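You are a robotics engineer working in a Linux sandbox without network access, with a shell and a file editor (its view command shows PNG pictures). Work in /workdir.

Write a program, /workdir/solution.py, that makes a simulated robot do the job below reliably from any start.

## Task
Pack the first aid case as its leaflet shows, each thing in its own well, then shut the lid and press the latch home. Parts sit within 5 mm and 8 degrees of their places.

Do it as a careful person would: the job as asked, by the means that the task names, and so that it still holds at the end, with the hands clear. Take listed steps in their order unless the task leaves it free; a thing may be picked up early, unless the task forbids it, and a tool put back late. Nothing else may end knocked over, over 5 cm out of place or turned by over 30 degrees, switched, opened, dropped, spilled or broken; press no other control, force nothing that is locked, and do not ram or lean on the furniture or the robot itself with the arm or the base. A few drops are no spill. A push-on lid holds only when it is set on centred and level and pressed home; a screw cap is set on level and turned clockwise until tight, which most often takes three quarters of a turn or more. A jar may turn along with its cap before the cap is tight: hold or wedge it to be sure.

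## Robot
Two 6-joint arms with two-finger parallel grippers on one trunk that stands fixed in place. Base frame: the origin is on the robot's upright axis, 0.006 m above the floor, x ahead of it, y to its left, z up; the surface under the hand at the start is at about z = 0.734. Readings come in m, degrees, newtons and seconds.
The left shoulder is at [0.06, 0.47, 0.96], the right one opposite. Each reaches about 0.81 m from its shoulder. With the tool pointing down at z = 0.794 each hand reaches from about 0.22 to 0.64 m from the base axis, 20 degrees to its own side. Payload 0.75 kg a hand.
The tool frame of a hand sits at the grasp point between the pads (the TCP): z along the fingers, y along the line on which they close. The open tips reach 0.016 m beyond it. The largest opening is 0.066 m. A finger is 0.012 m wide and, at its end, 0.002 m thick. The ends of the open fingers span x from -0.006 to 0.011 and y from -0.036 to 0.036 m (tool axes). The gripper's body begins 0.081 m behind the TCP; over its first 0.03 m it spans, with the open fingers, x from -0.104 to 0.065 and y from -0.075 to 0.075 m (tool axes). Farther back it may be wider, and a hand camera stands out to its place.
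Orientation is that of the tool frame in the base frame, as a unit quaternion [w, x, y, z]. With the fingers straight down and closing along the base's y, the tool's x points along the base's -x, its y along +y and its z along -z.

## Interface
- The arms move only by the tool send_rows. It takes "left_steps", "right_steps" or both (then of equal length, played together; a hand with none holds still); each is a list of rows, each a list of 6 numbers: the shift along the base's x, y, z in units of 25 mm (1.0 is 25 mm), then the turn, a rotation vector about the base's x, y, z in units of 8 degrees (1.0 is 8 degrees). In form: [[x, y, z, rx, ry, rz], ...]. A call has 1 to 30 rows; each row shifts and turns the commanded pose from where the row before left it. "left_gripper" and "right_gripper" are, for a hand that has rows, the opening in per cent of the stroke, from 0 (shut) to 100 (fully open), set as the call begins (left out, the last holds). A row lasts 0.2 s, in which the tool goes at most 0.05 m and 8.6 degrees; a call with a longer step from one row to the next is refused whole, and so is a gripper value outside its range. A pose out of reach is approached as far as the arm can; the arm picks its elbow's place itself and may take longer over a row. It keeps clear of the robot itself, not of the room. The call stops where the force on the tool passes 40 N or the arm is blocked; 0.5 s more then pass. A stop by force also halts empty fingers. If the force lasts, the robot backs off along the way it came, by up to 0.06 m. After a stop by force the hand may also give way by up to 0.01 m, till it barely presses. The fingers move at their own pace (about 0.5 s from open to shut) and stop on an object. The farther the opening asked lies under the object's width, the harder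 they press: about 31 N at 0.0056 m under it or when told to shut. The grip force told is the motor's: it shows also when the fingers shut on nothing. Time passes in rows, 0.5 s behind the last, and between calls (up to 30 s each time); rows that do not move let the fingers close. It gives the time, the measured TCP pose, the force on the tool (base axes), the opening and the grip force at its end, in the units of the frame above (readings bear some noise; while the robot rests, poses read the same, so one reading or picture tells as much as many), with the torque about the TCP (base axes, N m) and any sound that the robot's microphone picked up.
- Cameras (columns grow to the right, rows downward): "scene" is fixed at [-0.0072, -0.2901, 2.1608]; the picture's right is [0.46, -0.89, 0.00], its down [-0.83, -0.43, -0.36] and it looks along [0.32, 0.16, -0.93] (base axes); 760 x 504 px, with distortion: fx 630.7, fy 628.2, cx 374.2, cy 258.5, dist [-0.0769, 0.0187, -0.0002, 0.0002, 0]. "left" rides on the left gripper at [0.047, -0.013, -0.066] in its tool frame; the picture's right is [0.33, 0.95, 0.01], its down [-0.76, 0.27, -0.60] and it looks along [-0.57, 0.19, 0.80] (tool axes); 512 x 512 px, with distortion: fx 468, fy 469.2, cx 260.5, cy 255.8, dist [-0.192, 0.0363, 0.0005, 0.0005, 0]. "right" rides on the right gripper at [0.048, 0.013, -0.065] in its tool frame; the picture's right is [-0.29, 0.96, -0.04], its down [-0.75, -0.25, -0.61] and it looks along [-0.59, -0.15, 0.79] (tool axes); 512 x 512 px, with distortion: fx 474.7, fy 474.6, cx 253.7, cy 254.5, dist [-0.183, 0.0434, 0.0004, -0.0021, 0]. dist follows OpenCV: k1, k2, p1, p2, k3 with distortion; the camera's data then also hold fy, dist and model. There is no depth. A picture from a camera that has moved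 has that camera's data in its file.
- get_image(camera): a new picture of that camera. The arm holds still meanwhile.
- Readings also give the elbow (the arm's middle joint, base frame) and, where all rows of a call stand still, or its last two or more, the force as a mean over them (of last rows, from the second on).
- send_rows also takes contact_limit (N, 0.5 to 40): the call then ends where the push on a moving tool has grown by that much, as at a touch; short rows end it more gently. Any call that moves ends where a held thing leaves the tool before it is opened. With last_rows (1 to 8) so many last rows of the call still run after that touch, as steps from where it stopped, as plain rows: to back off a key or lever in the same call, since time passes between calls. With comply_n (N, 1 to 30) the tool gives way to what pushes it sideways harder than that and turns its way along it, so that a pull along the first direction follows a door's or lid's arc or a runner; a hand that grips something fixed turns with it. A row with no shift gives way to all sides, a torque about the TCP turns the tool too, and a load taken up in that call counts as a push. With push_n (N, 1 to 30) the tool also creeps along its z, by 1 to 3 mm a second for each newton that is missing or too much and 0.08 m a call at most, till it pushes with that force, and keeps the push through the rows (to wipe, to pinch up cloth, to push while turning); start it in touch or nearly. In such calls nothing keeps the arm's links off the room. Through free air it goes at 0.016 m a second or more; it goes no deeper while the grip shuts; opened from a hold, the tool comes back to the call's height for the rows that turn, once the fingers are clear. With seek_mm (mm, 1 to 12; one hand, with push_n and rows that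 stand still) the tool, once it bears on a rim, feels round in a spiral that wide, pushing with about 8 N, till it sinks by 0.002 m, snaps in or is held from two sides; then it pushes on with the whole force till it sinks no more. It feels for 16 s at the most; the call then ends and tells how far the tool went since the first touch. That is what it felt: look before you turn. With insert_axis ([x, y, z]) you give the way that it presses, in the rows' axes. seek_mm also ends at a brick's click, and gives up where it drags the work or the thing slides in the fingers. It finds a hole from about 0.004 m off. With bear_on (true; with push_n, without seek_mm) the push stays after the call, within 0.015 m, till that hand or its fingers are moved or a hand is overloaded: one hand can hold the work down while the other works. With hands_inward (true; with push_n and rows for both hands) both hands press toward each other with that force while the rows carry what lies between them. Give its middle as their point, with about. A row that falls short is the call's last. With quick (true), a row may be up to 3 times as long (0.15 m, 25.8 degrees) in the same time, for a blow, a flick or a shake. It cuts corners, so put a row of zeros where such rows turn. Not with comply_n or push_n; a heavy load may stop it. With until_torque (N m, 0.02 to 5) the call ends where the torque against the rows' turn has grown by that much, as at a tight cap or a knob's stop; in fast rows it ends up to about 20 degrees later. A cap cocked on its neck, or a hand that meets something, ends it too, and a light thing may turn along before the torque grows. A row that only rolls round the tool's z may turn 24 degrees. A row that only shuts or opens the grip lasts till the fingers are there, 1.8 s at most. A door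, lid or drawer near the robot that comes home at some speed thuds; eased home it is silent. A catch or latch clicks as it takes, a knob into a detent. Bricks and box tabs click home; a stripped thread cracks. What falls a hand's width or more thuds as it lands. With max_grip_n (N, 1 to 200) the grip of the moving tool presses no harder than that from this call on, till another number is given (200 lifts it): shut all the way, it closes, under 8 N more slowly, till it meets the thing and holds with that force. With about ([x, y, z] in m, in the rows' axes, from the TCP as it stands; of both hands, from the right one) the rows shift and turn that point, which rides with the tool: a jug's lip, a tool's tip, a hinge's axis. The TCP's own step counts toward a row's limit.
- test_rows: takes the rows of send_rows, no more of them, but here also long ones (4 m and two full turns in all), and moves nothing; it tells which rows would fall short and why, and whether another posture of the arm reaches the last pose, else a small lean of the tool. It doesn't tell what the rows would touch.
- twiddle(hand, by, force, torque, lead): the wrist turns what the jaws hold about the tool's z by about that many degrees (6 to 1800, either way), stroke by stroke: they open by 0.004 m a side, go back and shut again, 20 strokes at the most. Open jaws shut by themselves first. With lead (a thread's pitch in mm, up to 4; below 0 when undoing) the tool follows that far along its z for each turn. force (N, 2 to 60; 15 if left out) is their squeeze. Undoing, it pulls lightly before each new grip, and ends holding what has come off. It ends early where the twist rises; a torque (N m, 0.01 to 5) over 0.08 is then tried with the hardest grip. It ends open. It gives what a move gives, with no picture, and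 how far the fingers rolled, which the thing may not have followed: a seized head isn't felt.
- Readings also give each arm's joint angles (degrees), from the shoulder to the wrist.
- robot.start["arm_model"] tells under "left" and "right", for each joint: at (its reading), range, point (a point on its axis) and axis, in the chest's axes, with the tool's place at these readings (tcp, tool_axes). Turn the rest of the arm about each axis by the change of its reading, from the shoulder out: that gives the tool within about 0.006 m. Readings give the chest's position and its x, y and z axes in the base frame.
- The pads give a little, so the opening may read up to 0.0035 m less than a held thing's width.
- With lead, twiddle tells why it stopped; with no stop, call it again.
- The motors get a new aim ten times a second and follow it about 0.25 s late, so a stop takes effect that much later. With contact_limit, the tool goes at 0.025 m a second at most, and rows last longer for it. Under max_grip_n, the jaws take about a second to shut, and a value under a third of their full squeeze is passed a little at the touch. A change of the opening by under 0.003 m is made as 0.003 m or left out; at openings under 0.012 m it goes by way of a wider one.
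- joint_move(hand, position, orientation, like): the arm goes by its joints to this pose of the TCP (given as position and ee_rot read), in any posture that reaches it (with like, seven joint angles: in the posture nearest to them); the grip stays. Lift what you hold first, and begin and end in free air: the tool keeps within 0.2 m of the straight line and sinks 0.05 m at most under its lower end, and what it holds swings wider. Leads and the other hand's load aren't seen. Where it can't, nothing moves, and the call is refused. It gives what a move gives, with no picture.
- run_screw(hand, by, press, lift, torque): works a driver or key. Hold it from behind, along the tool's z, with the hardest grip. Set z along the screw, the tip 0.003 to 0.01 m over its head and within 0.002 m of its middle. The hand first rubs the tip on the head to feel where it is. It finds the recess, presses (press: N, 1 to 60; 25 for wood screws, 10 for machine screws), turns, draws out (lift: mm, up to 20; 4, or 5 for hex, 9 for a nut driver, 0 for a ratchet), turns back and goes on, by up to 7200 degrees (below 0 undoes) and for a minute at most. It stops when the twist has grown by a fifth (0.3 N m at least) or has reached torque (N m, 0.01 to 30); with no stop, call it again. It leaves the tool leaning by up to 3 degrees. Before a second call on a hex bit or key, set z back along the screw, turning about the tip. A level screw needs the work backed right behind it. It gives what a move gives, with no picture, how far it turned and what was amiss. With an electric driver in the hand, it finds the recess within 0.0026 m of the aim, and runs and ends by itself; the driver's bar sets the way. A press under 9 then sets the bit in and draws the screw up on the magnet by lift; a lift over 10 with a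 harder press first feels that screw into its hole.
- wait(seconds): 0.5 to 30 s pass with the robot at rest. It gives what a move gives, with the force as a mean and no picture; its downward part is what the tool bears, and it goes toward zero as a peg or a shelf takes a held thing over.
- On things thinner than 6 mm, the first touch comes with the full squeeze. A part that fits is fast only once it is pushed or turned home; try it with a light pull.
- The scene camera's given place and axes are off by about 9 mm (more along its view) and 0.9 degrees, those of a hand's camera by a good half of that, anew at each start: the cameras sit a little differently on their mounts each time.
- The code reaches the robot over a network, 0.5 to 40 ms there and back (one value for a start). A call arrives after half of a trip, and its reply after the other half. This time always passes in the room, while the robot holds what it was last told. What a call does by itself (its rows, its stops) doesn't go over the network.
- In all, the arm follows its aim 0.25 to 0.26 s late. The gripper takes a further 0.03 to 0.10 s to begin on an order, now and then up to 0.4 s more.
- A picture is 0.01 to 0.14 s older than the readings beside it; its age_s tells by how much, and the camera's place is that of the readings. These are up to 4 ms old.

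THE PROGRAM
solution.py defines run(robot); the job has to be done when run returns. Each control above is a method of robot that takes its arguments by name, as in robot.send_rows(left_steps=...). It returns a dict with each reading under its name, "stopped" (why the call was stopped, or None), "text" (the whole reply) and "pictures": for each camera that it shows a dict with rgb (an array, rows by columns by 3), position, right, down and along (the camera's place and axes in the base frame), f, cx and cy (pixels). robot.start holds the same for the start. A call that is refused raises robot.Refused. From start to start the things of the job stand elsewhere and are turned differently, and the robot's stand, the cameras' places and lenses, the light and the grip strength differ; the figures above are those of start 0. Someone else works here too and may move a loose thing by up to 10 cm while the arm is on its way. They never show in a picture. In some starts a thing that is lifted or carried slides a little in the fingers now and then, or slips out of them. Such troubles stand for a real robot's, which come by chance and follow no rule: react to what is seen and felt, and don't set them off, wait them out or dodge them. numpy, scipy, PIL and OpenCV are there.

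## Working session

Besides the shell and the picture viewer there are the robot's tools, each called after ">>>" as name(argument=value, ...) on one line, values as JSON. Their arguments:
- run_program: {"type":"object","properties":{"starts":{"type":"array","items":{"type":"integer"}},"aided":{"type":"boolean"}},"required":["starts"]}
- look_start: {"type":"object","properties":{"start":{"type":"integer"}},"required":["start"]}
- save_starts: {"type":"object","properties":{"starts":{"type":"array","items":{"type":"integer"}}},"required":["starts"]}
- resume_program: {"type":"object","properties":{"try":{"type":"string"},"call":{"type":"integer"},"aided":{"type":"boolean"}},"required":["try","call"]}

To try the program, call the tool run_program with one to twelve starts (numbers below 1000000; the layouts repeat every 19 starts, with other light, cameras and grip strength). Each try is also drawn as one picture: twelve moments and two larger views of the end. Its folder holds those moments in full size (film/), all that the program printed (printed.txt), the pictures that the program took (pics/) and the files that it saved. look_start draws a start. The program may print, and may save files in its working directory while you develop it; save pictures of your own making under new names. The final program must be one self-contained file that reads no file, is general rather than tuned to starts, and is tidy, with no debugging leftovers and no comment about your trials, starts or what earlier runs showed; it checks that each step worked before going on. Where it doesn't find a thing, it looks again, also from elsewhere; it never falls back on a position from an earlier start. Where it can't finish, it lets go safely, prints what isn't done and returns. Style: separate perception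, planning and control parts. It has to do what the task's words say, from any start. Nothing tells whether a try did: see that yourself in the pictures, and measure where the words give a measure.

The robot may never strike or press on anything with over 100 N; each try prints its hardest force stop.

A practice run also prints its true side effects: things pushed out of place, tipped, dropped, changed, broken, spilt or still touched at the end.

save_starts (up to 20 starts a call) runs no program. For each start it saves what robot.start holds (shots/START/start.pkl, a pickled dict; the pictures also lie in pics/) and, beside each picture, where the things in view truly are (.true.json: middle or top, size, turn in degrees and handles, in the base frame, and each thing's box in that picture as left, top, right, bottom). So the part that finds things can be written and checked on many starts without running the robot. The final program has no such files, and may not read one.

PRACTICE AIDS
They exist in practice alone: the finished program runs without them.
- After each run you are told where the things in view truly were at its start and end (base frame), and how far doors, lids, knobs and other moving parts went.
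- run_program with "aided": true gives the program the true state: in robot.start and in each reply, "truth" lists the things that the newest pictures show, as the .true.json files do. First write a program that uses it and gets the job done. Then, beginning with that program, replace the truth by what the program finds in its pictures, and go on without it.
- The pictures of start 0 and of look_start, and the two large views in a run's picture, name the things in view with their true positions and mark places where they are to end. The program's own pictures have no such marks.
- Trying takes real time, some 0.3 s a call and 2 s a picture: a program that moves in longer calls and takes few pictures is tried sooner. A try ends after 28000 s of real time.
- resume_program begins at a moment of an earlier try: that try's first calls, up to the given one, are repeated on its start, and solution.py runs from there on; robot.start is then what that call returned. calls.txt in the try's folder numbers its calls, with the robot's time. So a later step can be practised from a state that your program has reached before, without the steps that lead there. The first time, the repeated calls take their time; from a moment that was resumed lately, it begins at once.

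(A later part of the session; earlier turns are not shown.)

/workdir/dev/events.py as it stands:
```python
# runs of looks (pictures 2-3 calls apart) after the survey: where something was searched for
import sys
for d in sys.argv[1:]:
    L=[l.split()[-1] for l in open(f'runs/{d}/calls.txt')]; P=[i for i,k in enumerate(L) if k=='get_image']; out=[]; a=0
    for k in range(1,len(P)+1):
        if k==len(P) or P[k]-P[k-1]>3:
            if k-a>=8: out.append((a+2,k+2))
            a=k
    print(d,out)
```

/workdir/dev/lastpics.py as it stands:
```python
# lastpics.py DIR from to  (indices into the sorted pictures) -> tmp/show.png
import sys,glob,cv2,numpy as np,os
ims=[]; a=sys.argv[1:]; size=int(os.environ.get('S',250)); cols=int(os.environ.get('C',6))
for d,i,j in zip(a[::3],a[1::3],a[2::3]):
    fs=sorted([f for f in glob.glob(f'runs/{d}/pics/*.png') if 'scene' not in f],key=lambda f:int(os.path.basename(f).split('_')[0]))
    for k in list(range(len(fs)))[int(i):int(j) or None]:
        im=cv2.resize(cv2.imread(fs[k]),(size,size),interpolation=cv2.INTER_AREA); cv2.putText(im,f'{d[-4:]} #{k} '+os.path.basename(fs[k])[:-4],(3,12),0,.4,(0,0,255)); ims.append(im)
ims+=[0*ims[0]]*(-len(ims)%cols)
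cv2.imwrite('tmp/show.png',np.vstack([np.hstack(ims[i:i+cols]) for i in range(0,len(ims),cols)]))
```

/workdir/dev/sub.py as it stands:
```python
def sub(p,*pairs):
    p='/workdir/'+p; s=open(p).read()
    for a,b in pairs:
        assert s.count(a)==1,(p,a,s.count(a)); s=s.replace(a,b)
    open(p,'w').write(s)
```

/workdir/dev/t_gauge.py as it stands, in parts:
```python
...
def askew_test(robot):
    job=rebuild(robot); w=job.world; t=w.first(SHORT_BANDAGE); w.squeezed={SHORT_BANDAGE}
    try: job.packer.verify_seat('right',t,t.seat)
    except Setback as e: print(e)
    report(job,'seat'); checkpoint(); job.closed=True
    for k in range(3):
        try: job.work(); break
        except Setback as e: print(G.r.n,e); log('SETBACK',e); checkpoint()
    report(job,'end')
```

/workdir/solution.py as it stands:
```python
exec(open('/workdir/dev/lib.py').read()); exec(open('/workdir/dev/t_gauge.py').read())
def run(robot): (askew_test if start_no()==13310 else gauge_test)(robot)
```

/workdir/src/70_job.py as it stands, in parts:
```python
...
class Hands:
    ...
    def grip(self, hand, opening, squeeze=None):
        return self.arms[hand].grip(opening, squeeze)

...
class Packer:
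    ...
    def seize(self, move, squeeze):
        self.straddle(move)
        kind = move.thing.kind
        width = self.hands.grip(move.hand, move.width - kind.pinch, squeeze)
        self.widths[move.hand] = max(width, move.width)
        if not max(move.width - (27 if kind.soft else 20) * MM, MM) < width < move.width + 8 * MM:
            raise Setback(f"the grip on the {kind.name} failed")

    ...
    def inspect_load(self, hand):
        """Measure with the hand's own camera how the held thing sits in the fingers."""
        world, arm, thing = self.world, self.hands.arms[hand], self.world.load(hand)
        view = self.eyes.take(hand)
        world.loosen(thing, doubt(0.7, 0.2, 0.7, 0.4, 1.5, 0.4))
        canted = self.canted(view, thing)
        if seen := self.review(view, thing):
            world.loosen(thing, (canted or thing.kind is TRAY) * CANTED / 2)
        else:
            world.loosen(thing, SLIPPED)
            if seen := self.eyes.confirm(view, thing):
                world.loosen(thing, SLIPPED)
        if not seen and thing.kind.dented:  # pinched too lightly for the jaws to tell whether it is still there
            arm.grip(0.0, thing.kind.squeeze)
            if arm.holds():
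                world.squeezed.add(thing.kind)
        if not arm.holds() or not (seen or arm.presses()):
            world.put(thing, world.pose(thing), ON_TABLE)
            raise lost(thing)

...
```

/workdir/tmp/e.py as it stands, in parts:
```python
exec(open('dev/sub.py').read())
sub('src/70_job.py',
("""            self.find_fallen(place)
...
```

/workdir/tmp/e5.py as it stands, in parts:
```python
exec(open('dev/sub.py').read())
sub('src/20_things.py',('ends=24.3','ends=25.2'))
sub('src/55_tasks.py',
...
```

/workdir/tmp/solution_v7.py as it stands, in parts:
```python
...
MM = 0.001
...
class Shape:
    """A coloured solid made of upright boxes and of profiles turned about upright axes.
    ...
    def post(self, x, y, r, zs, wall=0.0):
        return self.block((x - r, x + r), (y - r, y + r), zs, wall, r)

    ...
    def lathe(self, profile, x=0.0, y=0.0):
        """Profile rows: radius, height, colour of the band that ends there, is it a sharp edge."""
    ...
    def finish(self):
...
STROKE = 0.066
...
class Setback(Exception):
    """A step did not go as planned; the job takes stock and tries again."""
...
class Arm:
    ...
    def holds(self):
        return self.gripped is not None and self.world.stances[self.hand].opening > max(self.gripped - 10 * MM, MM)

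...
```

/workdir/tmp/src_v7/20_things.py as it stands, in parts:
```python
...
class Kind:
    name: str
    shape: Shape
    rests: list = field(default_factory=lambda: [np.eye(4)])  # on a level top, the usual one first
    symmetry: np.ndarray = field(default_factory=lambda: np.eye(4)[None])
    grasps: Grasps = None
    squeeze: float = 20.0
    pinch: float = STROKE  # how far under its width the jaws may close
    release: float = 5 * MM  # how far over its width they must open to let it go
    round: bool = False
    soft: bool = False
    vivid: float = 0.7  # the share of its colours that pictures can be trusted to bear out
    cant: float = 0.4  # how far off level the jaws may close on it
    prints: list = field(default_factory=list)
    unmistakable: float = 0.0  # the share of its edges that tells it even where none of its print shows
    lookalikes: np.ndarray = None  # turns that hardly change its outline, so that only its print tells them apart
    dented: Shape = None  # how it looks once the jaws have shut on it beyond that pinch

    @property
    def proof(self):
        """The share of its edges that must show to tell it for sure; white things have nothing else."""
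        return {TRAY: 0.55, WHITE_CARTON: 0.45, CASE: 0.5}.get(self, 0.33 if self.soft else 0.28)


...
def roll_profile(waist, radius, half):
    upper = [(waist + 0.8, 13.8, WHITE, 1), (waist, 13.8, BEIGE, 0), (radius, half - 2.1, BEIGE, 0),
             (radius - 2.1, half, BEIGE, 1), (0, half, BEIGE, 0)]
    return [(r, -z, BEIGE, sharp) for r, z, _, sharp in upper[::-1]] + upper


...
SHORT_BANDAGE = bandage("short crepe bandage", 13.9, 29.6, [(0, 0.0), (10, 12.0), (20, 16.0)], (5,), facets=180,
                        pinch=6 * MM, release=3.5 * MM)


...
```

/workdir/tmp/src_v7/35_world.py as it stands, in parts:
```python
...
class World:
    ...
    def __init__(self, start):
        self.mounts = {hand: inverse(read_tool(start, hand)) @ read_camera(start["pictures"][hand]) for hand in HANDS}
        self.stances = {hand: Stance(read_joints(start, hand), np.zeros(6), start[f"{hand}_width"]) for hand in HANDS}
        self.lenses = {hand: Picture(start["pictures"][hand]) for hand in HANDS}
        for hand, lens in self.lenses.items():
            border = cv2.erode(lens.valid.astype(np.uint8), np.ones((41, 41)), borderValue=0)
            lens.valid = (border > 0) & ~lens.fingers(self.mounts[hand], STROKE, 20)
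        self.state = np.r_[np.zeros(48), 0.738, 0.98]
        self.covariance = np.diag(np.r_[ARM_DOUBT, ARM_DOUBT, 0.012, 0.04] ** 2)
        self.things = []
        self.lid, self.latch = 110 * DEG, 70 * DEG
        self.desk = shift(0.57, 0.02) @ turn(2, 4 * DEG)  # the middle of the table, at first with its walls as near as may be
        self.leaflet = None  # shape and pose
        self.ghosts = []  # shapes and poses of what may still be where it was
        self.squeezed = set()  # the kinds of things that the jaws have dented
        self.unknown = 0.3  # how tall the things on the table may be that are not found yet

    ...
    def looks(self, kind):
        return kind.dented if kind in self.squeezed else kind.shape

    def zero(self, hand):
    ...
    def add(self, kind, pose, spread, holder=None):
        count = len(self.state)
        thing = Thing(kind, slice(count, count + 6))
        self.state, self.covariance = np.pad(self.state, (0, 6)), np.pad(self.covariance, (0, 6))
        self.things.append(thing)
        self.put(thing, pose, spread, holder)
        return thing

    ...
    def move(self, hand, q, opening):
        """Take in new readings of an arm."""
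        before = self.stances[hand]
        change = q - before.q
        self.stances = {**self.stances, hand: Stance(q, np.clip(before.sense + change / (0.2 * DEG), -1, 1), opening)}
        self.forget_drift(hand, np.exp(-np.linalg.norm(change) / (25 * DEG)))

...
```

```bash
cd /workdir && python3 dev/events.py 095_start11401 077_start7609 091_start9516 064_start3810 064_start5718 2>&1; for d in 095_start11401 077_start7609 091_start9516 064_start3810 064_start5718; do echo $d $(ls runs/$d/pics 2>/dev/null| grep -c png) $(uniq runs/$d/printed.txt | cut -c10-50 | head -5); done; sed -n '124,166p' src/40_find.py; sed -n '283,299p' src/35_world.py
```

```text
095_start11401 [(3, 14), (15, 29), (41, 50), (136, 144), (145, 170)]
077_start7609 [(14, 29), (82, 95), (111, 123), (199, 209)]
091_start9516 [(8, 19), (20, 28), (113, 140)]
064_start3810 [(2, 13), (13, 30), (31, 43), (189, 198)]
064_start5718 [(8, 28), (64, 72), (93, 107), (141, 151), (153, 176), (176, 184), (185, 193)]
095_start11401 200 the purple lozenge carton is not where it the short crepe bandage is not where it s is packed, shut and latched.
077_start7609 239 the red balm pot sits askew. no hand can get at the next piece of work the red balm pot is not where it should b the short crepe bandage is not where it s is packed, shut and latched.
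091_start9516 141 the long crepe bandage sits badly in the there is no place to put the long crepe b packing the long crepe bandage, packing
064_start3810 228 the small antiseptic bottle sits badly in the short crepe bandage is not where it s is packed, shut and latched.
064_start5718 215 the purple lozenge carton sits askew. the grip on the purple lozenge carton fai no hand can get at the next piece of work the purple lozenge carton is not where it the grip on the purple lozenge carton fai
    def likeness(self, view, thing, pose):
        """The share of a thing, posed so in the camera, that is in view, and how well its colours agree."""
        shape, picture = self.world.looks(thing.kind), view.picture
        grid = np.mgrid[-0.9:1:0.3, -0.9:1:0.3, -0.9:1:0.3].reshape(3, -1).T
        points = carry(pose, shape.middle + grid * shape.half)
        rays = points / np.maximum(points[:, 2:], 1e-3)
        depth, _, colour = shape.cast(inverse(pose)[:3, 3], rays @ pose[:3, :3])
        others = self.world.solids(self.world.camera(view), [thing], view.stances)
        seen = (depth < trace(others, rays, Z)[0]) & picture.shows(picture.project(points))
        u, v = view.cells(points[seen])
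        agreement = view.classes[v, u, palette_odds(chroma(colour[seen])).argmax(1)] / 255
        rgb = picture.raw[2 * v, 2 * u]
        telling = np.where((rgb.min(-1) > 170) | (rgb.max(-1) < 80), np.maximum(agreement, 0.2), 1)  # glare and deep shade
        return seen.sum() / max(np.isfinite(depth).sum(), 1), agreement.sum() / max(telling.sum(), 1)

    def legibility(self, view, thing, pose):
        """How well the view shows the print of a thing, if it is posed so in the camera."""
        picture, total = view.picture, 0.0
        others = self.world.solids(self.world.camera(view), [thing], view.stances)
        for face in thing.kind.prints:
            points = carry(pose, face.points.reshape(-1, 3))
            pixels, facing = picture.project(points), -unit(points.mean(0)) @ pose[:3, :3] @ face.normal
            seen = picture.shows(pixels) & (points[:, 2] < trace(others, points / points[:, 2:], Z)[0])
            if facing < 0.2 or seen.mean() < 0.4:
                continue
            seen, pixels = seen.reshape(face.ink.shape).astype(float), pixels.reshape(*face.ink.shape, 2).astype(np.float32)
            brightness = np.log(cv2.remap(picture.rgb[..., 1], pixels, None, cv2.INTER_LINEAR) + 10.0)
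            a, b = (unit(detail(image, seen).ravel()) for image in (brightness, face.ink))
            total += max(a @ b, 0) ** 2 * seen.mean()
        return total

    def examine(self, view, thing):
        """The match of a thing in a view, or None if too little of it is in sight."""
        if self.likeness(view, thing, self.world.seen_from(view, thing))[0] < 0.06:
            return None
        match = self.world.match(view, thing)
        if match is None or match.count < 25:
            return None
        match.share, match.colour = self.likeness(view, thing, match.pose)
        if thing.kind.soft and match.colour > 0.75:  # a dent takes some of its edges away
            match.score += 0.4 * np.clip(0.5 - match.score, 0, match.score)
        return match


def model_doubt(thing, pose):
    """How far a fit at this pose in a camera may err.

    A carton with its rounded edges or a squeezed roll seems nearer or farther than it is,
    and a roll seen end on hardly tells how it leans.
    """
    covariance, eye = np.diag(doubt(0.25, 0.25, 0.25, 0.08, 0.08, 0.08) ** 2), inverse(pose)[:3, 3]
    if thing.kind.prints and thing.holder in HANDS:
        covariance[:3, :3] += 0.08 ** 2 * (eye @ eye) * np.outer(eye, eye)
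    if thing.kind.soft and thing.holder in HANDS:
        for error in (np.r_[0.05 * eye, 0, 0, 0], np.r_[0, 0, 0, 8 * DEG * np.cross(Z, unit(eye))]):
            covariance += np.outer(error, error)
        covariance += np.diag(doubt(6, 6, 0, 8, 8, 0) ** 2) * np.exp(-(np.hypot(*eye[:2]) / 0.024) ** 2)
    return covariance
```

```bash
cd /workdir && S=170 C=9 python3 dev/lastpics.py 095_start11401 132 141 095_start11401 166 175 077_start7609 194 203 064_start3810 184 193 096_start13310 154 158 096_start13310 167 172
```

```text
(no output)
```

View /workdir/tmp/show.png

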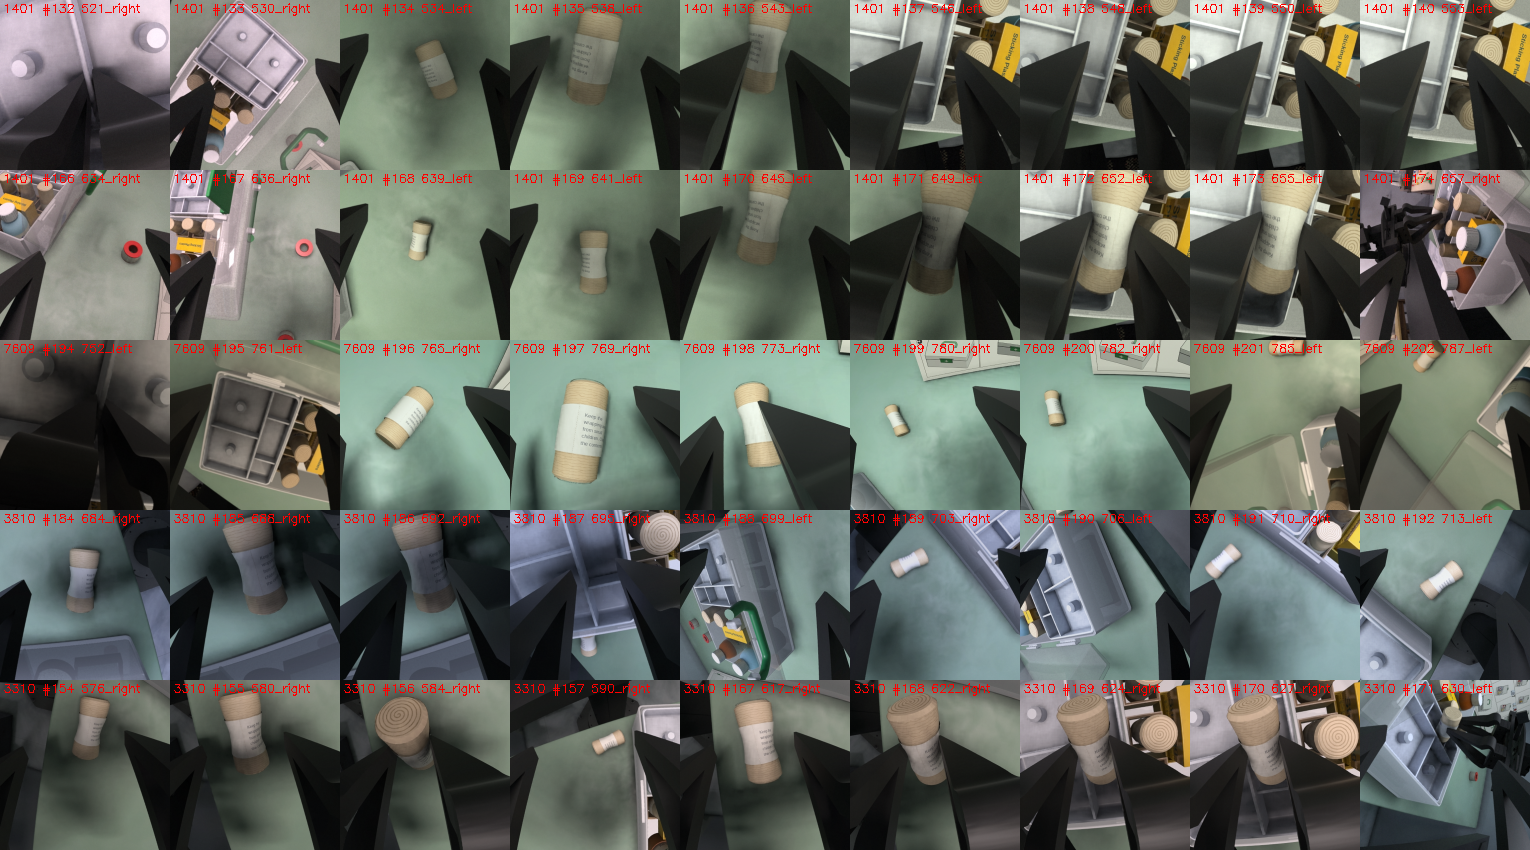

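```bash
cd /workdir && python3 - <<'E'
import glob,re
for f in sorted(glob.glob('runs/*/log.txt')):
    L=open(f).read().split('\n')
    for i,l in enumerate(L):
        if 'MOVE short' in l:
            out=[]
            for m in L[i+1:i+200]:
                if 'DONE' in m: out.append(m.split('DONE short')[-1][:75]); break
                if ' grip ' in m: out.append('g'+''.join(m.split()[3:6])+'/'+m.split()[6])
                if 'load shift' in m: out.append('ry'+m.split()[-2])
            if len(out)>3: print(f[5:-8],' '.join(out[-9:])[:190])
E
```

```text
018_start1 g66.0->66.0/0.0 g52.0->53.9/0.1 g23.0->24.5/0.1  l seat c9 [-256.0 -108.1 -67.0 / 11.6] Setback('the grip on the short crep
020_start1 ry-7.7 ry3.4 ry2.9 ry-1.0 ry1.2 ry0.8 g33.0->33.2/0.1 g66.0->66.0/0.1  l seat c9 [-2.7 -4.1 0.4 / 1.3] ''
023_start1 g21.5->20.8/0.5 ry-1.3 ry-0.8 ry-0.2 ry-0.1 g26.0->26.0/0.1 g30.0->29.8/0.0 g66.0->66.0/0.1  l seat c7 [1.9 1.1 0.7 / 1.0] ''
030_start190 g18.6->16.9/0.7 ry-4.2 ry-0.4 ry2.9 ry0.2 g26.6->26.6/0.0 g37.6->37.9/0.0 g66.0->65.9/0.0  l seat c7 [1.3 -1.9 -0.0 / 1.4] ''
030_start191 g18.0->18.0/0.1 ry-4.7 ry1.5 ry0.1 ry-0.7 g26.0->25.8/0.1 g41.0->40.9/0.0 g66.0->65.8/0.1  l seat c8 [-0.4 2.3 -0.2 / 1.2] ''
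030_start193 g50.8->51.0/0.0 g20.3->18.2/0.6 ry-2.8  l seat c9 [1.0 -0.2 49.5 / 0.1] Setback('the short crepe bandage is not wh
030_start193 g16.8->15.9/1.2 ry-0.7 ry-1.5 ry-1.3 ry0.3 g24.8->24.8/0.1 g39.8->39.8/0.0 g66.0->65.8/0.0  l seat c9 [1.1 0.1 -0.1 / 1.1] ''
030_start195 g51.4->51.2/0.1 g20.9->18.7/0.4 ry-2.1  l spot c15 Setback('the short crepe bandage is not where it should be')
030_start195 g51.4->51.0/0.0 g20.9->21.1/0.0 g17.4->15.6/1.1 ry-1.2  l spot c15 Setback('the short crepe bandage is not where it should be')
030_start195 g51.4->51.2/0.1 g20.9->23.4/0.1 g17.4->17.4/0.1 ry-3.1 ry-1.0 ry-0.0 g36.4->36.4/0.0 g66.0->66.0/0.0  l spot c15 Setback('the short crepe bandage is not where it should be')
034_start192 g17.0->17.0/0.1 ry-3.7 ry-0.7 ry-1.1 ry0.3 g25.5->25.1/0.2 g36.5->36.3/0.1 g66.0->66.0/0.0  r seat c9 [-0.2 2.8 2.1 / 3.4] TRUE short -0,2,0/2 ''
034_start195 g51.4->51.0/0.0 g29.4->29.1/0.1 g25.8->25.7/0.0 g22.4->22.6/0.0 g19.3->16.9/0.5 g16.9->16.9/0.1 ry1.0  l seat c12 [-327.7 6.4 -35.4 / 11.6] TRUE short -327,9,-39/15! Setback('th
034_start195 g23.2->23.7/0.1 g20.4->20.8/0.0 g17.5->17.9/0.3 g17.9->17.9/0.1 ry-0.5 ry3.9 ry3.1 ry0.1  l seat c9 [2.3 -0.1 27.4 / 0.1] TRUE short 6,8,11/39! Setback('the short c
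034_start196 ry0.4 ry-0.2 ry1.6 ry-0.0 ry1.1 ry2.0 g35.2->34.9/0.0 g66.0->65.9/0.1  r seat c12 [0.0 0.0 -0.0 / 0.0] TRUE short 541,-84,-65/89! Setback('the sh
034_start196 g16.0->16.4/0.1 g16.4->16.4/0.3 ry-0.9 ry0.3 ry1.8 ry0.4 g31.2->31.4/0.0 g66.0->66.0/0.0  r seat c12 [1.7 3.6 2.0 / 1.4] TRUE short -3,3,-1/1 ''
034_start197 g19.8->19.8/0.1 ry0.4 ry-1.8 ry-2.1 ry0.6 g25.2->25.6/0.0 g40.2->40.7/0.2 g66.0->65.5/0.0  l seat c12 [-1.9 2.2 2.2 / 1.3] TRUE short -2,3,1/3 ''
034_start198 g44.0->43.5/0.1 g28.0->27.5/0.0 g24.2->24.7/0.0 g21.4->21.8/0.1 g18.5->19.0/0.3 g19.0->19.0/0.3 ry13.4 ry0.1  r seat c13 [-2.5 -9.7 33.0 / 0.4] TRUE short 6,-41,16/30! Setback('the sho
037_start198 g0.0->11.9/1.5 ry0.5 ry0.2 ry-0.2 ry-0.2 g24.0->23.6/0.2 g39.0->38.8/0.2 g66.0->65.8/0.1  r seat c13 [1.0 -0.5 -0.3 / 0.3] TRUE short -3,-1,0/9! ''
042_start198 g13.0->12.1/2.2 ry-5.5 ry3.5 ry1.2 ry0.8 ry-0.0 g35.0->34.8/0.0 g66.0->66.0/0.0  r seat c13 [-3.8 2.9 3.8 / 2.0] TRUE short -3,-1,0/6 ''
043_start199 g66.0->65.7/0.0 g50.6->49.8/0.0 g13.3->51.0/1.9  r seat c19 [327.3 -94.1 -65.9 / 74.5] TRUE short 327,-91,-66/76! Setback('
043_start200 g52.3->51.0/0.0 g14.1->14.4/1.0 ry-2.6 ry0.2 ry0.7 g26.3->26.4/0.1 g41.3->41.4/0.1 g66.0->66.0/0.1  l spot c11 ''
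043_start200 g14.1->14.3/0.6 ry0.6 ry-0.2 ry0.0 ry0.2 g26.3->26.2/0.0 g37.3->37.4/0.0 g66.0->66.0/0.2  l seat c11 [5.2 -0.9 2.2 / 1.9] TRUE short 1,-1,0/3 ''
043_start201 g13.5->11.8/1.7 ry-1.9 ry-0.2 ry1.4 ry1.8 g25.0->24.8/0.0 g29.0->28.8/0.0 g66.0->65.7/0.1  l seat c11 [-5.5 1.2 -1.0 / 2.8] TRUE short -1,1,-0/2 ''
043_start202 g51.3->52.5/0.0 g13.6->13.9/0.7 ry-0.7 ry1.4 ry1.3 ry0.4 g36.3->35.7/0.1 g66.0->65.8/0.1  r seat c10 [5.6 1.9 0.8 / 2.9] TRUE short 1,1,-0/3 ''
043_start203 g13.6->13.7/1.2 ry-0.4 ry-0.0 ry0.4 ry0.0 g25.2->25.4/0.1 g40.2->40.5/0.0 g66.0->65.5/0.1  r seat c12 [-1.6 3.8 0.4 / 2.6] TRUE short 2,4,1/4! ''
043_start204 g50.2->49.6/0.2 g13.1->13.0/0.5 ry-2.5 ry0.1 ry-0.4 ry0.0 g31.2->31.0/0.1 g66.0->66.0/0.0  r seat c13 [4.1 -1.1 -0.1 / 0.3] TRUE short 3,-2,0/0 ''
044_start205 g0.0->12.1/1.6 ry0.2 ry1.5 ry-1.0 ry0.5 g21.8->22.2/0.0 g32.8->33.1/0.0 g66.0->65.9/0.0  l seat c8 [2.3 1.5 -1.7 / 4.3] TRUE short 2,1,-0/5 ''
044_start206 g50.3->52.2/0.1 g0.0->11.1/2.2 ry-3.5 ry-1.3 ry0.5  l seat c10 [-5.6 3.8 18.6 / 0.3] TRUE short -2,2,26/7! Setback("something 
044_start206 g44.3->44.0/0.0 g0.0->11.1/1.1 ry-2.2 ry-1.4 ry0.4  l seat c10 [-0.4 0.3 38.8 / 4.7] TRUE short -1,2,32/4! Setback("something 
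044_start206 g0.0->11.5/2.3 ry-0.1 ry-1.1 ry-2.2 ry1.2 g21.3->21.5/0.1 g28.3->28.1/0.1 g66.0->65.9/0.0  l seat c10 [1.9 0.8 0.5 / 1.6] TRUE short 1,0,0/2 ''
044_start208 g0.0->12.3/1.7 ry1.2 ry1.1 ry-1.1 ry-0.2 g24.6->24.3/0.0 g36.6->36.2/0.1 g66.0->66.0/0.1  r seat c15 [0.7 -3.0 -0.3 / 0.4] TRUE short 1,-3,-0/1 ''
044_start213 ry-4.5 ry-3.1 ry-2.6 ry-2.2 ry-0.9 g22.0->22.2/0.1 g29.0->29.2/0.0 g66.0->65.9/0.2  r seat c8 [1.8 2.4 -0.5 / 4.3] TRUE short 2,3,-0/2 ''
044_start218 g0.0->12.5/2.0 ry2.2 ry1.1 ry-0.2 ry-1.2 g24.6->16.0/0.1 g36.6->36.9/0.0 g66.0->65.7/0.0  r seat c18 [-0.0 0.0 0.0 / 0.0] TRUE short -6,3,11/4! ''
045_start226 g45.0->45.0/0.3 g0.0->12.2/1.9 ry-2.8 ry-1.3 ry1.8 g33.0->33.1/0.1 g66.0->65.9/0.1  r spot c6 ''
045_start226 g0.0->11.9/1.7 ry-3.1 ry0.8 ry0.3 ry-0.4 g21.9->22.0/0.0 g36.9->36.7/0.1 g66.0->65.9/0.0  r seat c8 [3.7 0.2 0.2 / 3.5] TRUE short 3,0,-0/1 ''
045_start233 g0.0->12.9/1.2 ry-4.0 ry-0.7 ry-2.2 ry0.2 g22.4->22.8/0.2 g37.4->37.7/0.0 g66.0->66.0/0.0  l seat c15 [-1.7 0.2 -0.1 / 0.9] TRUE short -1,-0,0/1 ''
045_start236 g0.0->11.3/2.2 ry1.2 ry-0.6 ry-0.1 ry-0.8 g21.0->21.5/0.0 g36.0->36.3/0.2 g66.0->65.9/0.0  r seat c9 [-3.6 -1.4 -0.5 / 0.8] TRUE short -4,-1,0/3 ''
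045_start237 ry5.0 ry0.5 ry0.3 ry0.5 ry0.1 g24.6->24.3/0.0 g36.6->36.3/0.0 g66.0->66.0/0.0  r seat c18 [-0.5 1.9 -1.2 / 4.3] TRUE short 0,2,-0/4 ''
045_start242 g0.0->11.8/1.5 ry6.2 ry1.1 ry4.5 ry0.0 g24.2->24.8/0.1 g36.2->36.7/0.0 g66.0->65.7/0.1  r seat c9 [0.9 -0.2 0.5 / 1.7] TRUE short -0,-1,1/2 ''
045_start244 ry5.6 ry-3.6 ry-0.3 ry0.8 ry-0.3 g28.3->28.3/0.0 g36.3->36.3/0.0 g66.0->65.9/0.0  l seat c9 [-3.2 1.0 -0.6 / 2.4] TRUE short -3,1,0/1 ''
048_start1011 g0.0->12.3/1.6 ry1.3 ry-0.9 ry-1.8 ry-0.5 g22.0->21.9/0.1 g26.0->26.2/0.0 g66.0->65.9/0.0  r seat c8 [-1.9 -2.1 -0.4 / 1.8] ''
048_start1012 g0.0->12.6/1.4 ry-2.8 ry0.6 ry-0.6 ry1.0 g22.4->22.6/0.0 g29.4->29.6/0.2 g66.0->65.5/0.0  l seat c11 [-2.1 0.6 -0.5 / 3.4] ''
048_start1015 g0.0->11.0/2.1 ry0.1 ry0.1 ry-1.1 ry-0.9 g24.0->24.0/0.0 g36.0->36.1/0.0 g66.0->66.0/0.1  r seat c9 [-0.3 -3.5 -0.3 / 1.7] ''
048_start1016 g66.0->65.6/0.2 g0.0->11.6/2.9 ry-2.9 ry-2.2  r spot c17 Setback('the short crepe bandage sits badly in the fingers')
048_start1016 ry4.0 ry0.8 ry-2.5 ry2.2 ry0.8 g28.6->28.1/0.0 g36.6->36.1/0.0 g66.0->66.0/0.1  r seat c9 [-1.7 3.6 -0.5 / 6.8] ''
048_start1017 g46.2->45.8/0.1 g0.0->13.3/1.5 ry-1.2 ry-0.8 ry-0.8 g34.2->34.7/0.1 g66.0->65.5/0.1  l spot c5 ''
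048_start1017 g0.0->12.6/1.3 ry1.9 ry1.0 ry0.2 ry1.4 g23.3->23.4/0.2 g38.3->38.5/0.1 g66.0->65.5/0.1  r seat c7 [-0.9 0.6 0.2 / 1.8] ''
048_start1024 g0.0->12.6/1.2 ry0.7 ry-4.6 ry-3.0 ry0.6 g24.8->25.2/0.2 g36.8->37.2/0.1 g66.0->66.0/0.1  r spot c6 ''
048_start1024 g0.0->12.8/1.7 ry-4.0 ry-0.8 ry-1.3 ry-0.3 g21.9->21.8/0.1 g32.9->32.6/0.0 g66.0->65.6/0.1  r seat c8 [2.5 1.6 -1.0 / 1.5] ''
049_start1015 g66.0->66.0/0.0 g50.4->51.7/1.2 g66.0->66.0/0.1  l seat c0 [-1.5 -1.9 -1.5 / 1.4] TRUE short -1,-4,0/4 ''
050_start1015 g66.0->66.0/0.1 g50.4->48.4/0.3 g66.0->66.0/0.1  l seat c1 [-1.0 -2.6 -2.4 / 3.2] TRUE short -1,-2,0/3 ''
051_start1011 g66.0->65.4/0.1 g52.5->52.6/0.4 g66.0->65.4/0.1  l seat c0 [1.1 -3.9 1.5 / 0.6] TRUE short 3,-2,-0/1 ''
052_start1016 g66.0->65.8/0.2 g51.6->49.8/0.0 g66.0->65.8/0.0  l seat c0 [-1.7 3.6 -0.4 / 6.8] TRUE short 2,1,-0/6 Setback('the short cre
059_start1011 g51.0->50.9/0.0 g21.0->21.0/0.6 ry0.3 ry-0.3 ry-0.2 ry1.8 g30.5->30.1/0.1 g66.0->65.9/0.0  r seat c9 [0.3 -0.1 0.4 / 1.7] TRUE short -0.1,-1.0,-0.3/1.1 ''
060_start3811 g51.0->51.0/0.1 g21.0->21.3/0.3 ry-1.5 ry1.5 ry0.0 ry-1.5 g41.5->41.3/0.1 g66.0->65.9/0.0  l seat c8 [-1.4 -0.3 0.1 / 1.3] TRUE short -1.0,0.5,-0.3/2.2 ''
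060_start3812 g51.2->51.2/0.0 g21.2->20.1/0.6 ry-1.5 ry2.6 ry0.2 ry0.3 g41.7->42.2/0.0 g66.0->66.0/0.0  r seat c8 [1.1 1.3 0.3 / 2.4] TRUE short 1.0,1.3,0.6/2.3 ''
060_start3813 g51.2->51.0/0.1 g21.2->20.3/0.7 ry0.0 ry3.3 ry-0.8 ry-1.4 g41.7->42.1/0.1 g66.0->66.0/0.1  r seat c9 [2.4 1.0 0.4 / 2.7] TRUE short 1.8,0.5,0.5/2.3 ''
060_start3814 g50.2->50.0/0.1 g20.2->20.2/0.5 ry-1.4 ry-0.6 ry-0.1 ry-0.7 g40.7->41.2/0.0 g66.0->65.9/0.0  r seat c9 [1.2 -1.6 0.5 / 0.4] TRUE short 1.0,-1.0,1.2/4.2 ''
060_start3818 g20.6->20.3/0.3 ry-0.5 ry3.8 ry-1.5 ry-0.8 ry-0.5 g33.1->33.1/0.1 g66.0->65.9/0.0  r seat c12 [-0.8 -0.7 -0.5 / 0.8] TRUE short -0.8,-0.6,-0.1/0.0 ''
061_start3804 g51.0->51.1/0.1 g21.0->20.4/0.4 ry0.7 ry0.0 ry0.8 ry0.1 g41.5->41.1/0.0 g66.0->65.9/0.1  r seat c9 [2.1 -1.7 -0.3 / 0.7] TRUE short 1.9,-1.6,-0.3/0.9 ''
061_start3805 g39.4->39.0/0.2 g21.4->20.3/0.2 ry-0.8 ry0.2 ry-0.7 ry0.1 g41.9->42.3/0.1 g66.0->66.0/0.0  l seat c14 [-3.0 0.6 0.8 / 0.5] TRUE short -2.7,0.4,0.5/0.2 ''
061_start3808 g50.0->50.1/0.1 g20.0->19.2/0.3 ry-0.9 ry-0.5 ry-0.4 ry0.5 g32.5->32.1/0.1 g66.0->66.0/0.1  r seat c9 [-2.3 2.9 0.2 / 0.7] TRUE short -2.2,3.5,0.3/0.9 ''
061_start3809 g66.0->65.9/0.0 g20.6->20.3/0.1 ry-4.2 ry0.2 ry0.3 ry-0.4 g37.1->37.3/0.0 g66.0->65.9/0.0  r seat c18 [4.3 2.7 0.2 / 0.8] TRUE short 2.9,2.9,1.0/1.8 ''
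061_start3809 g66.0->65.9/0.0 g52.6->51.0/0.1 g56.6->57.0/0.0 g66.0->65.9/0.0  r seat c0 [0.0 0.0 0.0 / 0.0] TRUE short 1.9,2.6,-0.0/3.7 ''
061_start3812 g51.3->51.8/0.0 g21.3->20.8/0.2 ry-1.4 ry3.0 ry0.1 ry0.9 g41.8->41.8/0.1 g66.0->66.0/0.1  r seat c8 [1.7 1.5 0.3 / 1.1] TRUE short 1.4,1.3,0.6/2.1 ''
061_start3815 g50.8->50.8/0.1 g20.8->20.0/0.4 ry-0.5 ry0.4 ry1.9 ry0.7 g41.3->40.8/0.0 g66.0->65.9/0.0  l seat c9 [-1.9 2.5 -0.3 / 0.6] TRUE short -2.5,2.0,-0.2/0.8 ''
061_start3816 g50.3->50.0/0.1 g20.3->19.2/0.3 ry-0.2 ry-0.4 ry3.3 ry0.2 g40.8->41.1/0.1 g66.0->65.9/0.1  l seat c9 [-2.1 -1.5 -0.4 / 0.5] TRUE short -2.6,-1.6,0.1/0.8 ''
065_start5700 g52.6->52.8/0.0 g22.6->21.8/0.2 ry-1.2 ry-0.5 ry-1.0 ry0.4 g43.1->43.0/0.1 g66.0->66.0/0.1  l seat c8 [0.2 2.2 1.5 / 0.7] TRUE short -0.4,1.7,0.8/0.0 ''
065_start5701 ry-2.2 ry3.1 ry2.3 ry2.4 ry1.8 ry0.6 g38.5->38.2/0.1 g66.0->66.0/0.0  l seat c9 [0.8 -1.4 0.2 / 0.3] TRUE short 0.0,-1.1,1.1/6.8! ''
065_start5702 g51.4->51.0/0.0 g21.4->20.2/0.4 ry-1.3 ry0.9 ry0.7 ry-0.4 g33.9->34.2/0.1 g66.0->65.9/0.1  r seat c8 [-1.3 0.8 1.0 / 1.4] TRUE short -0.9,1.0,0.4/1.1 ''
065_start5703 g50.8->50.4/0.0 g20.8->19.6/0.0 ry-0.6 ry-1.2 ry0.1 ry-0.3 g41.3->41.6/0.1 g66.0->65.6/0.2  l seat c9 [0.3 0.8 0.6 / 0.7] TRUE short 0.2,0.3,0.8/4.1 ''
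065_start5706 g50.1->50.0/0.1 g20.1->19.2/0.9 ry-1.2 ry1.5 ry-0.4 ry-0.6 g32.6->32.2/0.0 g66.0->66.0/0.1  r seat c9 [-1.8 -3.2 0.2 / 0.7] TRUE short -0.9,-3.8,-0.8/0.5 ''
065_start5706 g66.0->65.5/0.1 g51.7->49.6/0.5 g55.7->55.6/0.0 g66.0->65.6/0.0  r seat c0 [-0.0 0.0 0.0 / 0.0] TRUE short -1.2,-1.8,-0.8/1.1 ''
065_start5707 g51.2->51.0/0.1 g21.2->20.3/0.0 ry-1.0 ry-0.6 ry-1.1 ry-1.7 g41.7->41.3/0.0 g66.0->66.0/0.2  l seat c9 [1.9 -0.5 0.0 / 0.4] TRUE short 1.7,-0.3,-0.5/0.7 ''
065_start5718 g50.6->51.0/0.1 g20.6->20.2/0.4 ry-0.7 ry2.5 ry0.6 ry0.8 g41.1->41.2/0.0 g66.0->66.0/0.1  r seat c12 [1.3 3.5 -0.3 / 1.4] TRUE short 1.2,3.7,0.9/1.0 ''
065_start5718 g66.0->66.0/0.1 g52.7->53.2/0.4 g56.7->57.0/0.1 g66.0->66.0/0.1  r seat c1 [0.0 0.0 0.0 / 0.0] TRUE short 0.7,2.4,-0.1/0.5 ''
```

```bash
cd /workdir && python3 - <<'E'
exec(open('dev/sub.py').read())
sub('src/20_things.py',('''    pinch: float = STROKE  # how far under its width the jaws may close
''','''    pinch: float = STROKE  # how far under its width the jaws close at first
'''),('''  # how it looks once the jaws have shut on it beyond that pinch''','''  # how it looks once the jaws have shut on it far beyond that pinch'''),
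('''                        pinch=6 * MM, release=3.5 * MM)
''','''                        pinch=6 * MM, release=3.5 * MM,
                        dented=Shape(2.0).lathe(roll_profile(9.8, 13.9, 29.6)).post(0, 0, 13.9, (-29.6, 29.6)).finish())
'''))
sub('src/35_world.py',('''        self.squeezed = set()  # the kinds of things that the jaws have dented
''','''        self.pinches = {}  # how far under its width the jaws were last told to close on each kind of thing
'''),('''        return kind.dented if kind in self.squeezed else kind.shape
''','''        return kind.dented if kind.dented and self.pinches.get(kind, 0) > 2 * kind.pinch else kind.shape
'''))
sub('src/70_job.py',('''        kind = move.thing.kind
        width = self.hands.grip(move.hand, move.width - kind.pinch, squeeze)
''','''        kind, pinches = move.thing.kind, self.world.pinches
        pinches[kind] = max(kind.pinch, pinches.get(kind, 0) + 2.5 * MM)  # a dent stays, so the same pinch won't hold twice
        width = self.hands.grip(move.hand, move.width - pinches[kind], squeeze)
'''),('''        if not seen and thing.kind.dented:  # pinched too lightly for the jaws to tell whether it is still there
            arm.grip(0.0, thing.kind.squeeze)
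            if arm.holds():
                world.squeezed.add(thing.kind)
''','''        if not seen and world.pinches[thing.kind] < STROKE:  # pinched too lightly for the jaws to tell whether it is there
            arm.grip(0.0, thing.kind.squeeze)
            if arm.holds():
                world.pinches[thing.kind] = STROKE
                raise Setback(f"the {thing.kind.name} has shifted in the fingers")
'''))
sub('dev/t_gauge.py',('w.squeezed={SHORT_BANDAGE}','w.pinches={SHORT_BANDAGE:.006}'))
E
```

```text
(no output)
```

>>> resume_program(try="096_start13310", call=696, aided=true)

```text
start 13310: the program ran to its end; ended at 3727 s after 568 calls; force stops 0; side effects: none; picture: runs/100_start13310/film.png
truly, at the start (base frame, m): first aid case middle [0.57, -0.007, 0.794], turned -4.0 degrees; white dressing carton middle [0.317, -0.414, 0.763], turned -154.0 degrees; purple lozenge carton middle [0.36, -0.043, 0.77], turned -106.0 degrees; yellow plaster carton middle [0.579, -0.379, 0.784], turned -174.0 degrees; small saline bottle middle [0.685, 0.293, 0.805], turned -113.0 degrees; small antiseptic bottle middle [0.641, 0.187, 0.805], turned -125.0 degrees; red balm pot middle [0.489, 0.398, 0.768], turned 105.0 degrees; long crepe bandage middle [0.475, 0.244, 0.759]; long crepe bandage middle [0.323, 0.316, 0.759]; long crepe bandage middle [0.634, 0.36, 0.759]; lift out tray middle [0.386, -0.228, 0.759], turned -77.0 degrees; short crepe bandage middle [0.342, 0.056, 0.758]; plaster tape reel middle [0.486, -0.353, 0.759], turned 70.0 degrees; plaster tape reel middle [0.416, -0.434, 0.759], turned 152.0 degrees; green latch middle [0.581, 0.151, 1.018], turned to 70.0 degrees (shut 0.0, open 80.0); case lid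 middle [0.58, 0.136, 0.917], turned to 110.0 degrees (shut 0.0, open 110.0)
truly, at the end (base frame, m): first aid case middle [0.419, 0.11, 0.794], turned 1.0 degrees; yellow plaster carton middle [0.479, 0.107, 0.79], turned -179.0 degrees; small saline bottle middle [0.524, 0.149, 0.81], turned -104.0 degrees; small antiseptic bottle middle [0.525, 0.068, 0.81], turned -93.0 degrees; long crepe bandage middle [0.438, 0.055, 0.8]; long crepe bandage middle [0.436, 0.161, 0.8]; long crepe bandage middle [0.436, 0.108, 0.8]; lift out tray middle [0.35, 0.107, 0.825], turned 1.0 degrees; short crepe bandage middle [0.389, 0.117, 0.835]; plaster tape reel middle [0.331, 0.068, 0.828], turned -79.0 degrees; plaster tape reel middle [0.328, 0.145, 0.828], turned 29.0 degrees; case lid middle [0.416, 0.254, 0.917], turned to 110.0 degrees (shut 0.0, open 110.0); green case handle middle [0.417, 0.261, 0.888], turned to 0.3 degrees (shut 0.0, open 90.0); green latch middle [0.415, 0.269, 1.018], turned to 70.1 degrees (shut 0.0, open 80.0)
truly, parts that move: green latch turns from 0 (shut) to 80 (open) degrees: 70 at the start, 70 to 70.1 on the way, 70.1 at the end; case lid turns from 0 (shut) to 110 (open) degrees: 110 at the start, 110 to 110 on the way, 110 at the end; green case handle turns from 0 (shut) to 90 (open) degrees: 0.2 at the start, 0.2 to 0.3 on the way, 0.3 at the end
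the short crepe bandage is not where it should be
55 seat est -0.0 0.0 0.0 / 0.0 tray 1.3 1.4 0.4 TRUE short -3.8,7.9,8.0/16.8! tray 1.9,1.9,0.6/0.0
282 the short crepe bandage is not where it should be
514 the short crepe bandage is not where it should be
566 the short crepe bandage is not where it should be
566 end est -2.2 7.3 47.8 / 29.5 tray 1.2 0.4 0.2 TRUE short -0.9,9.3,8.0/17.4! tray 1.5,1.3,0.6/0.0
```

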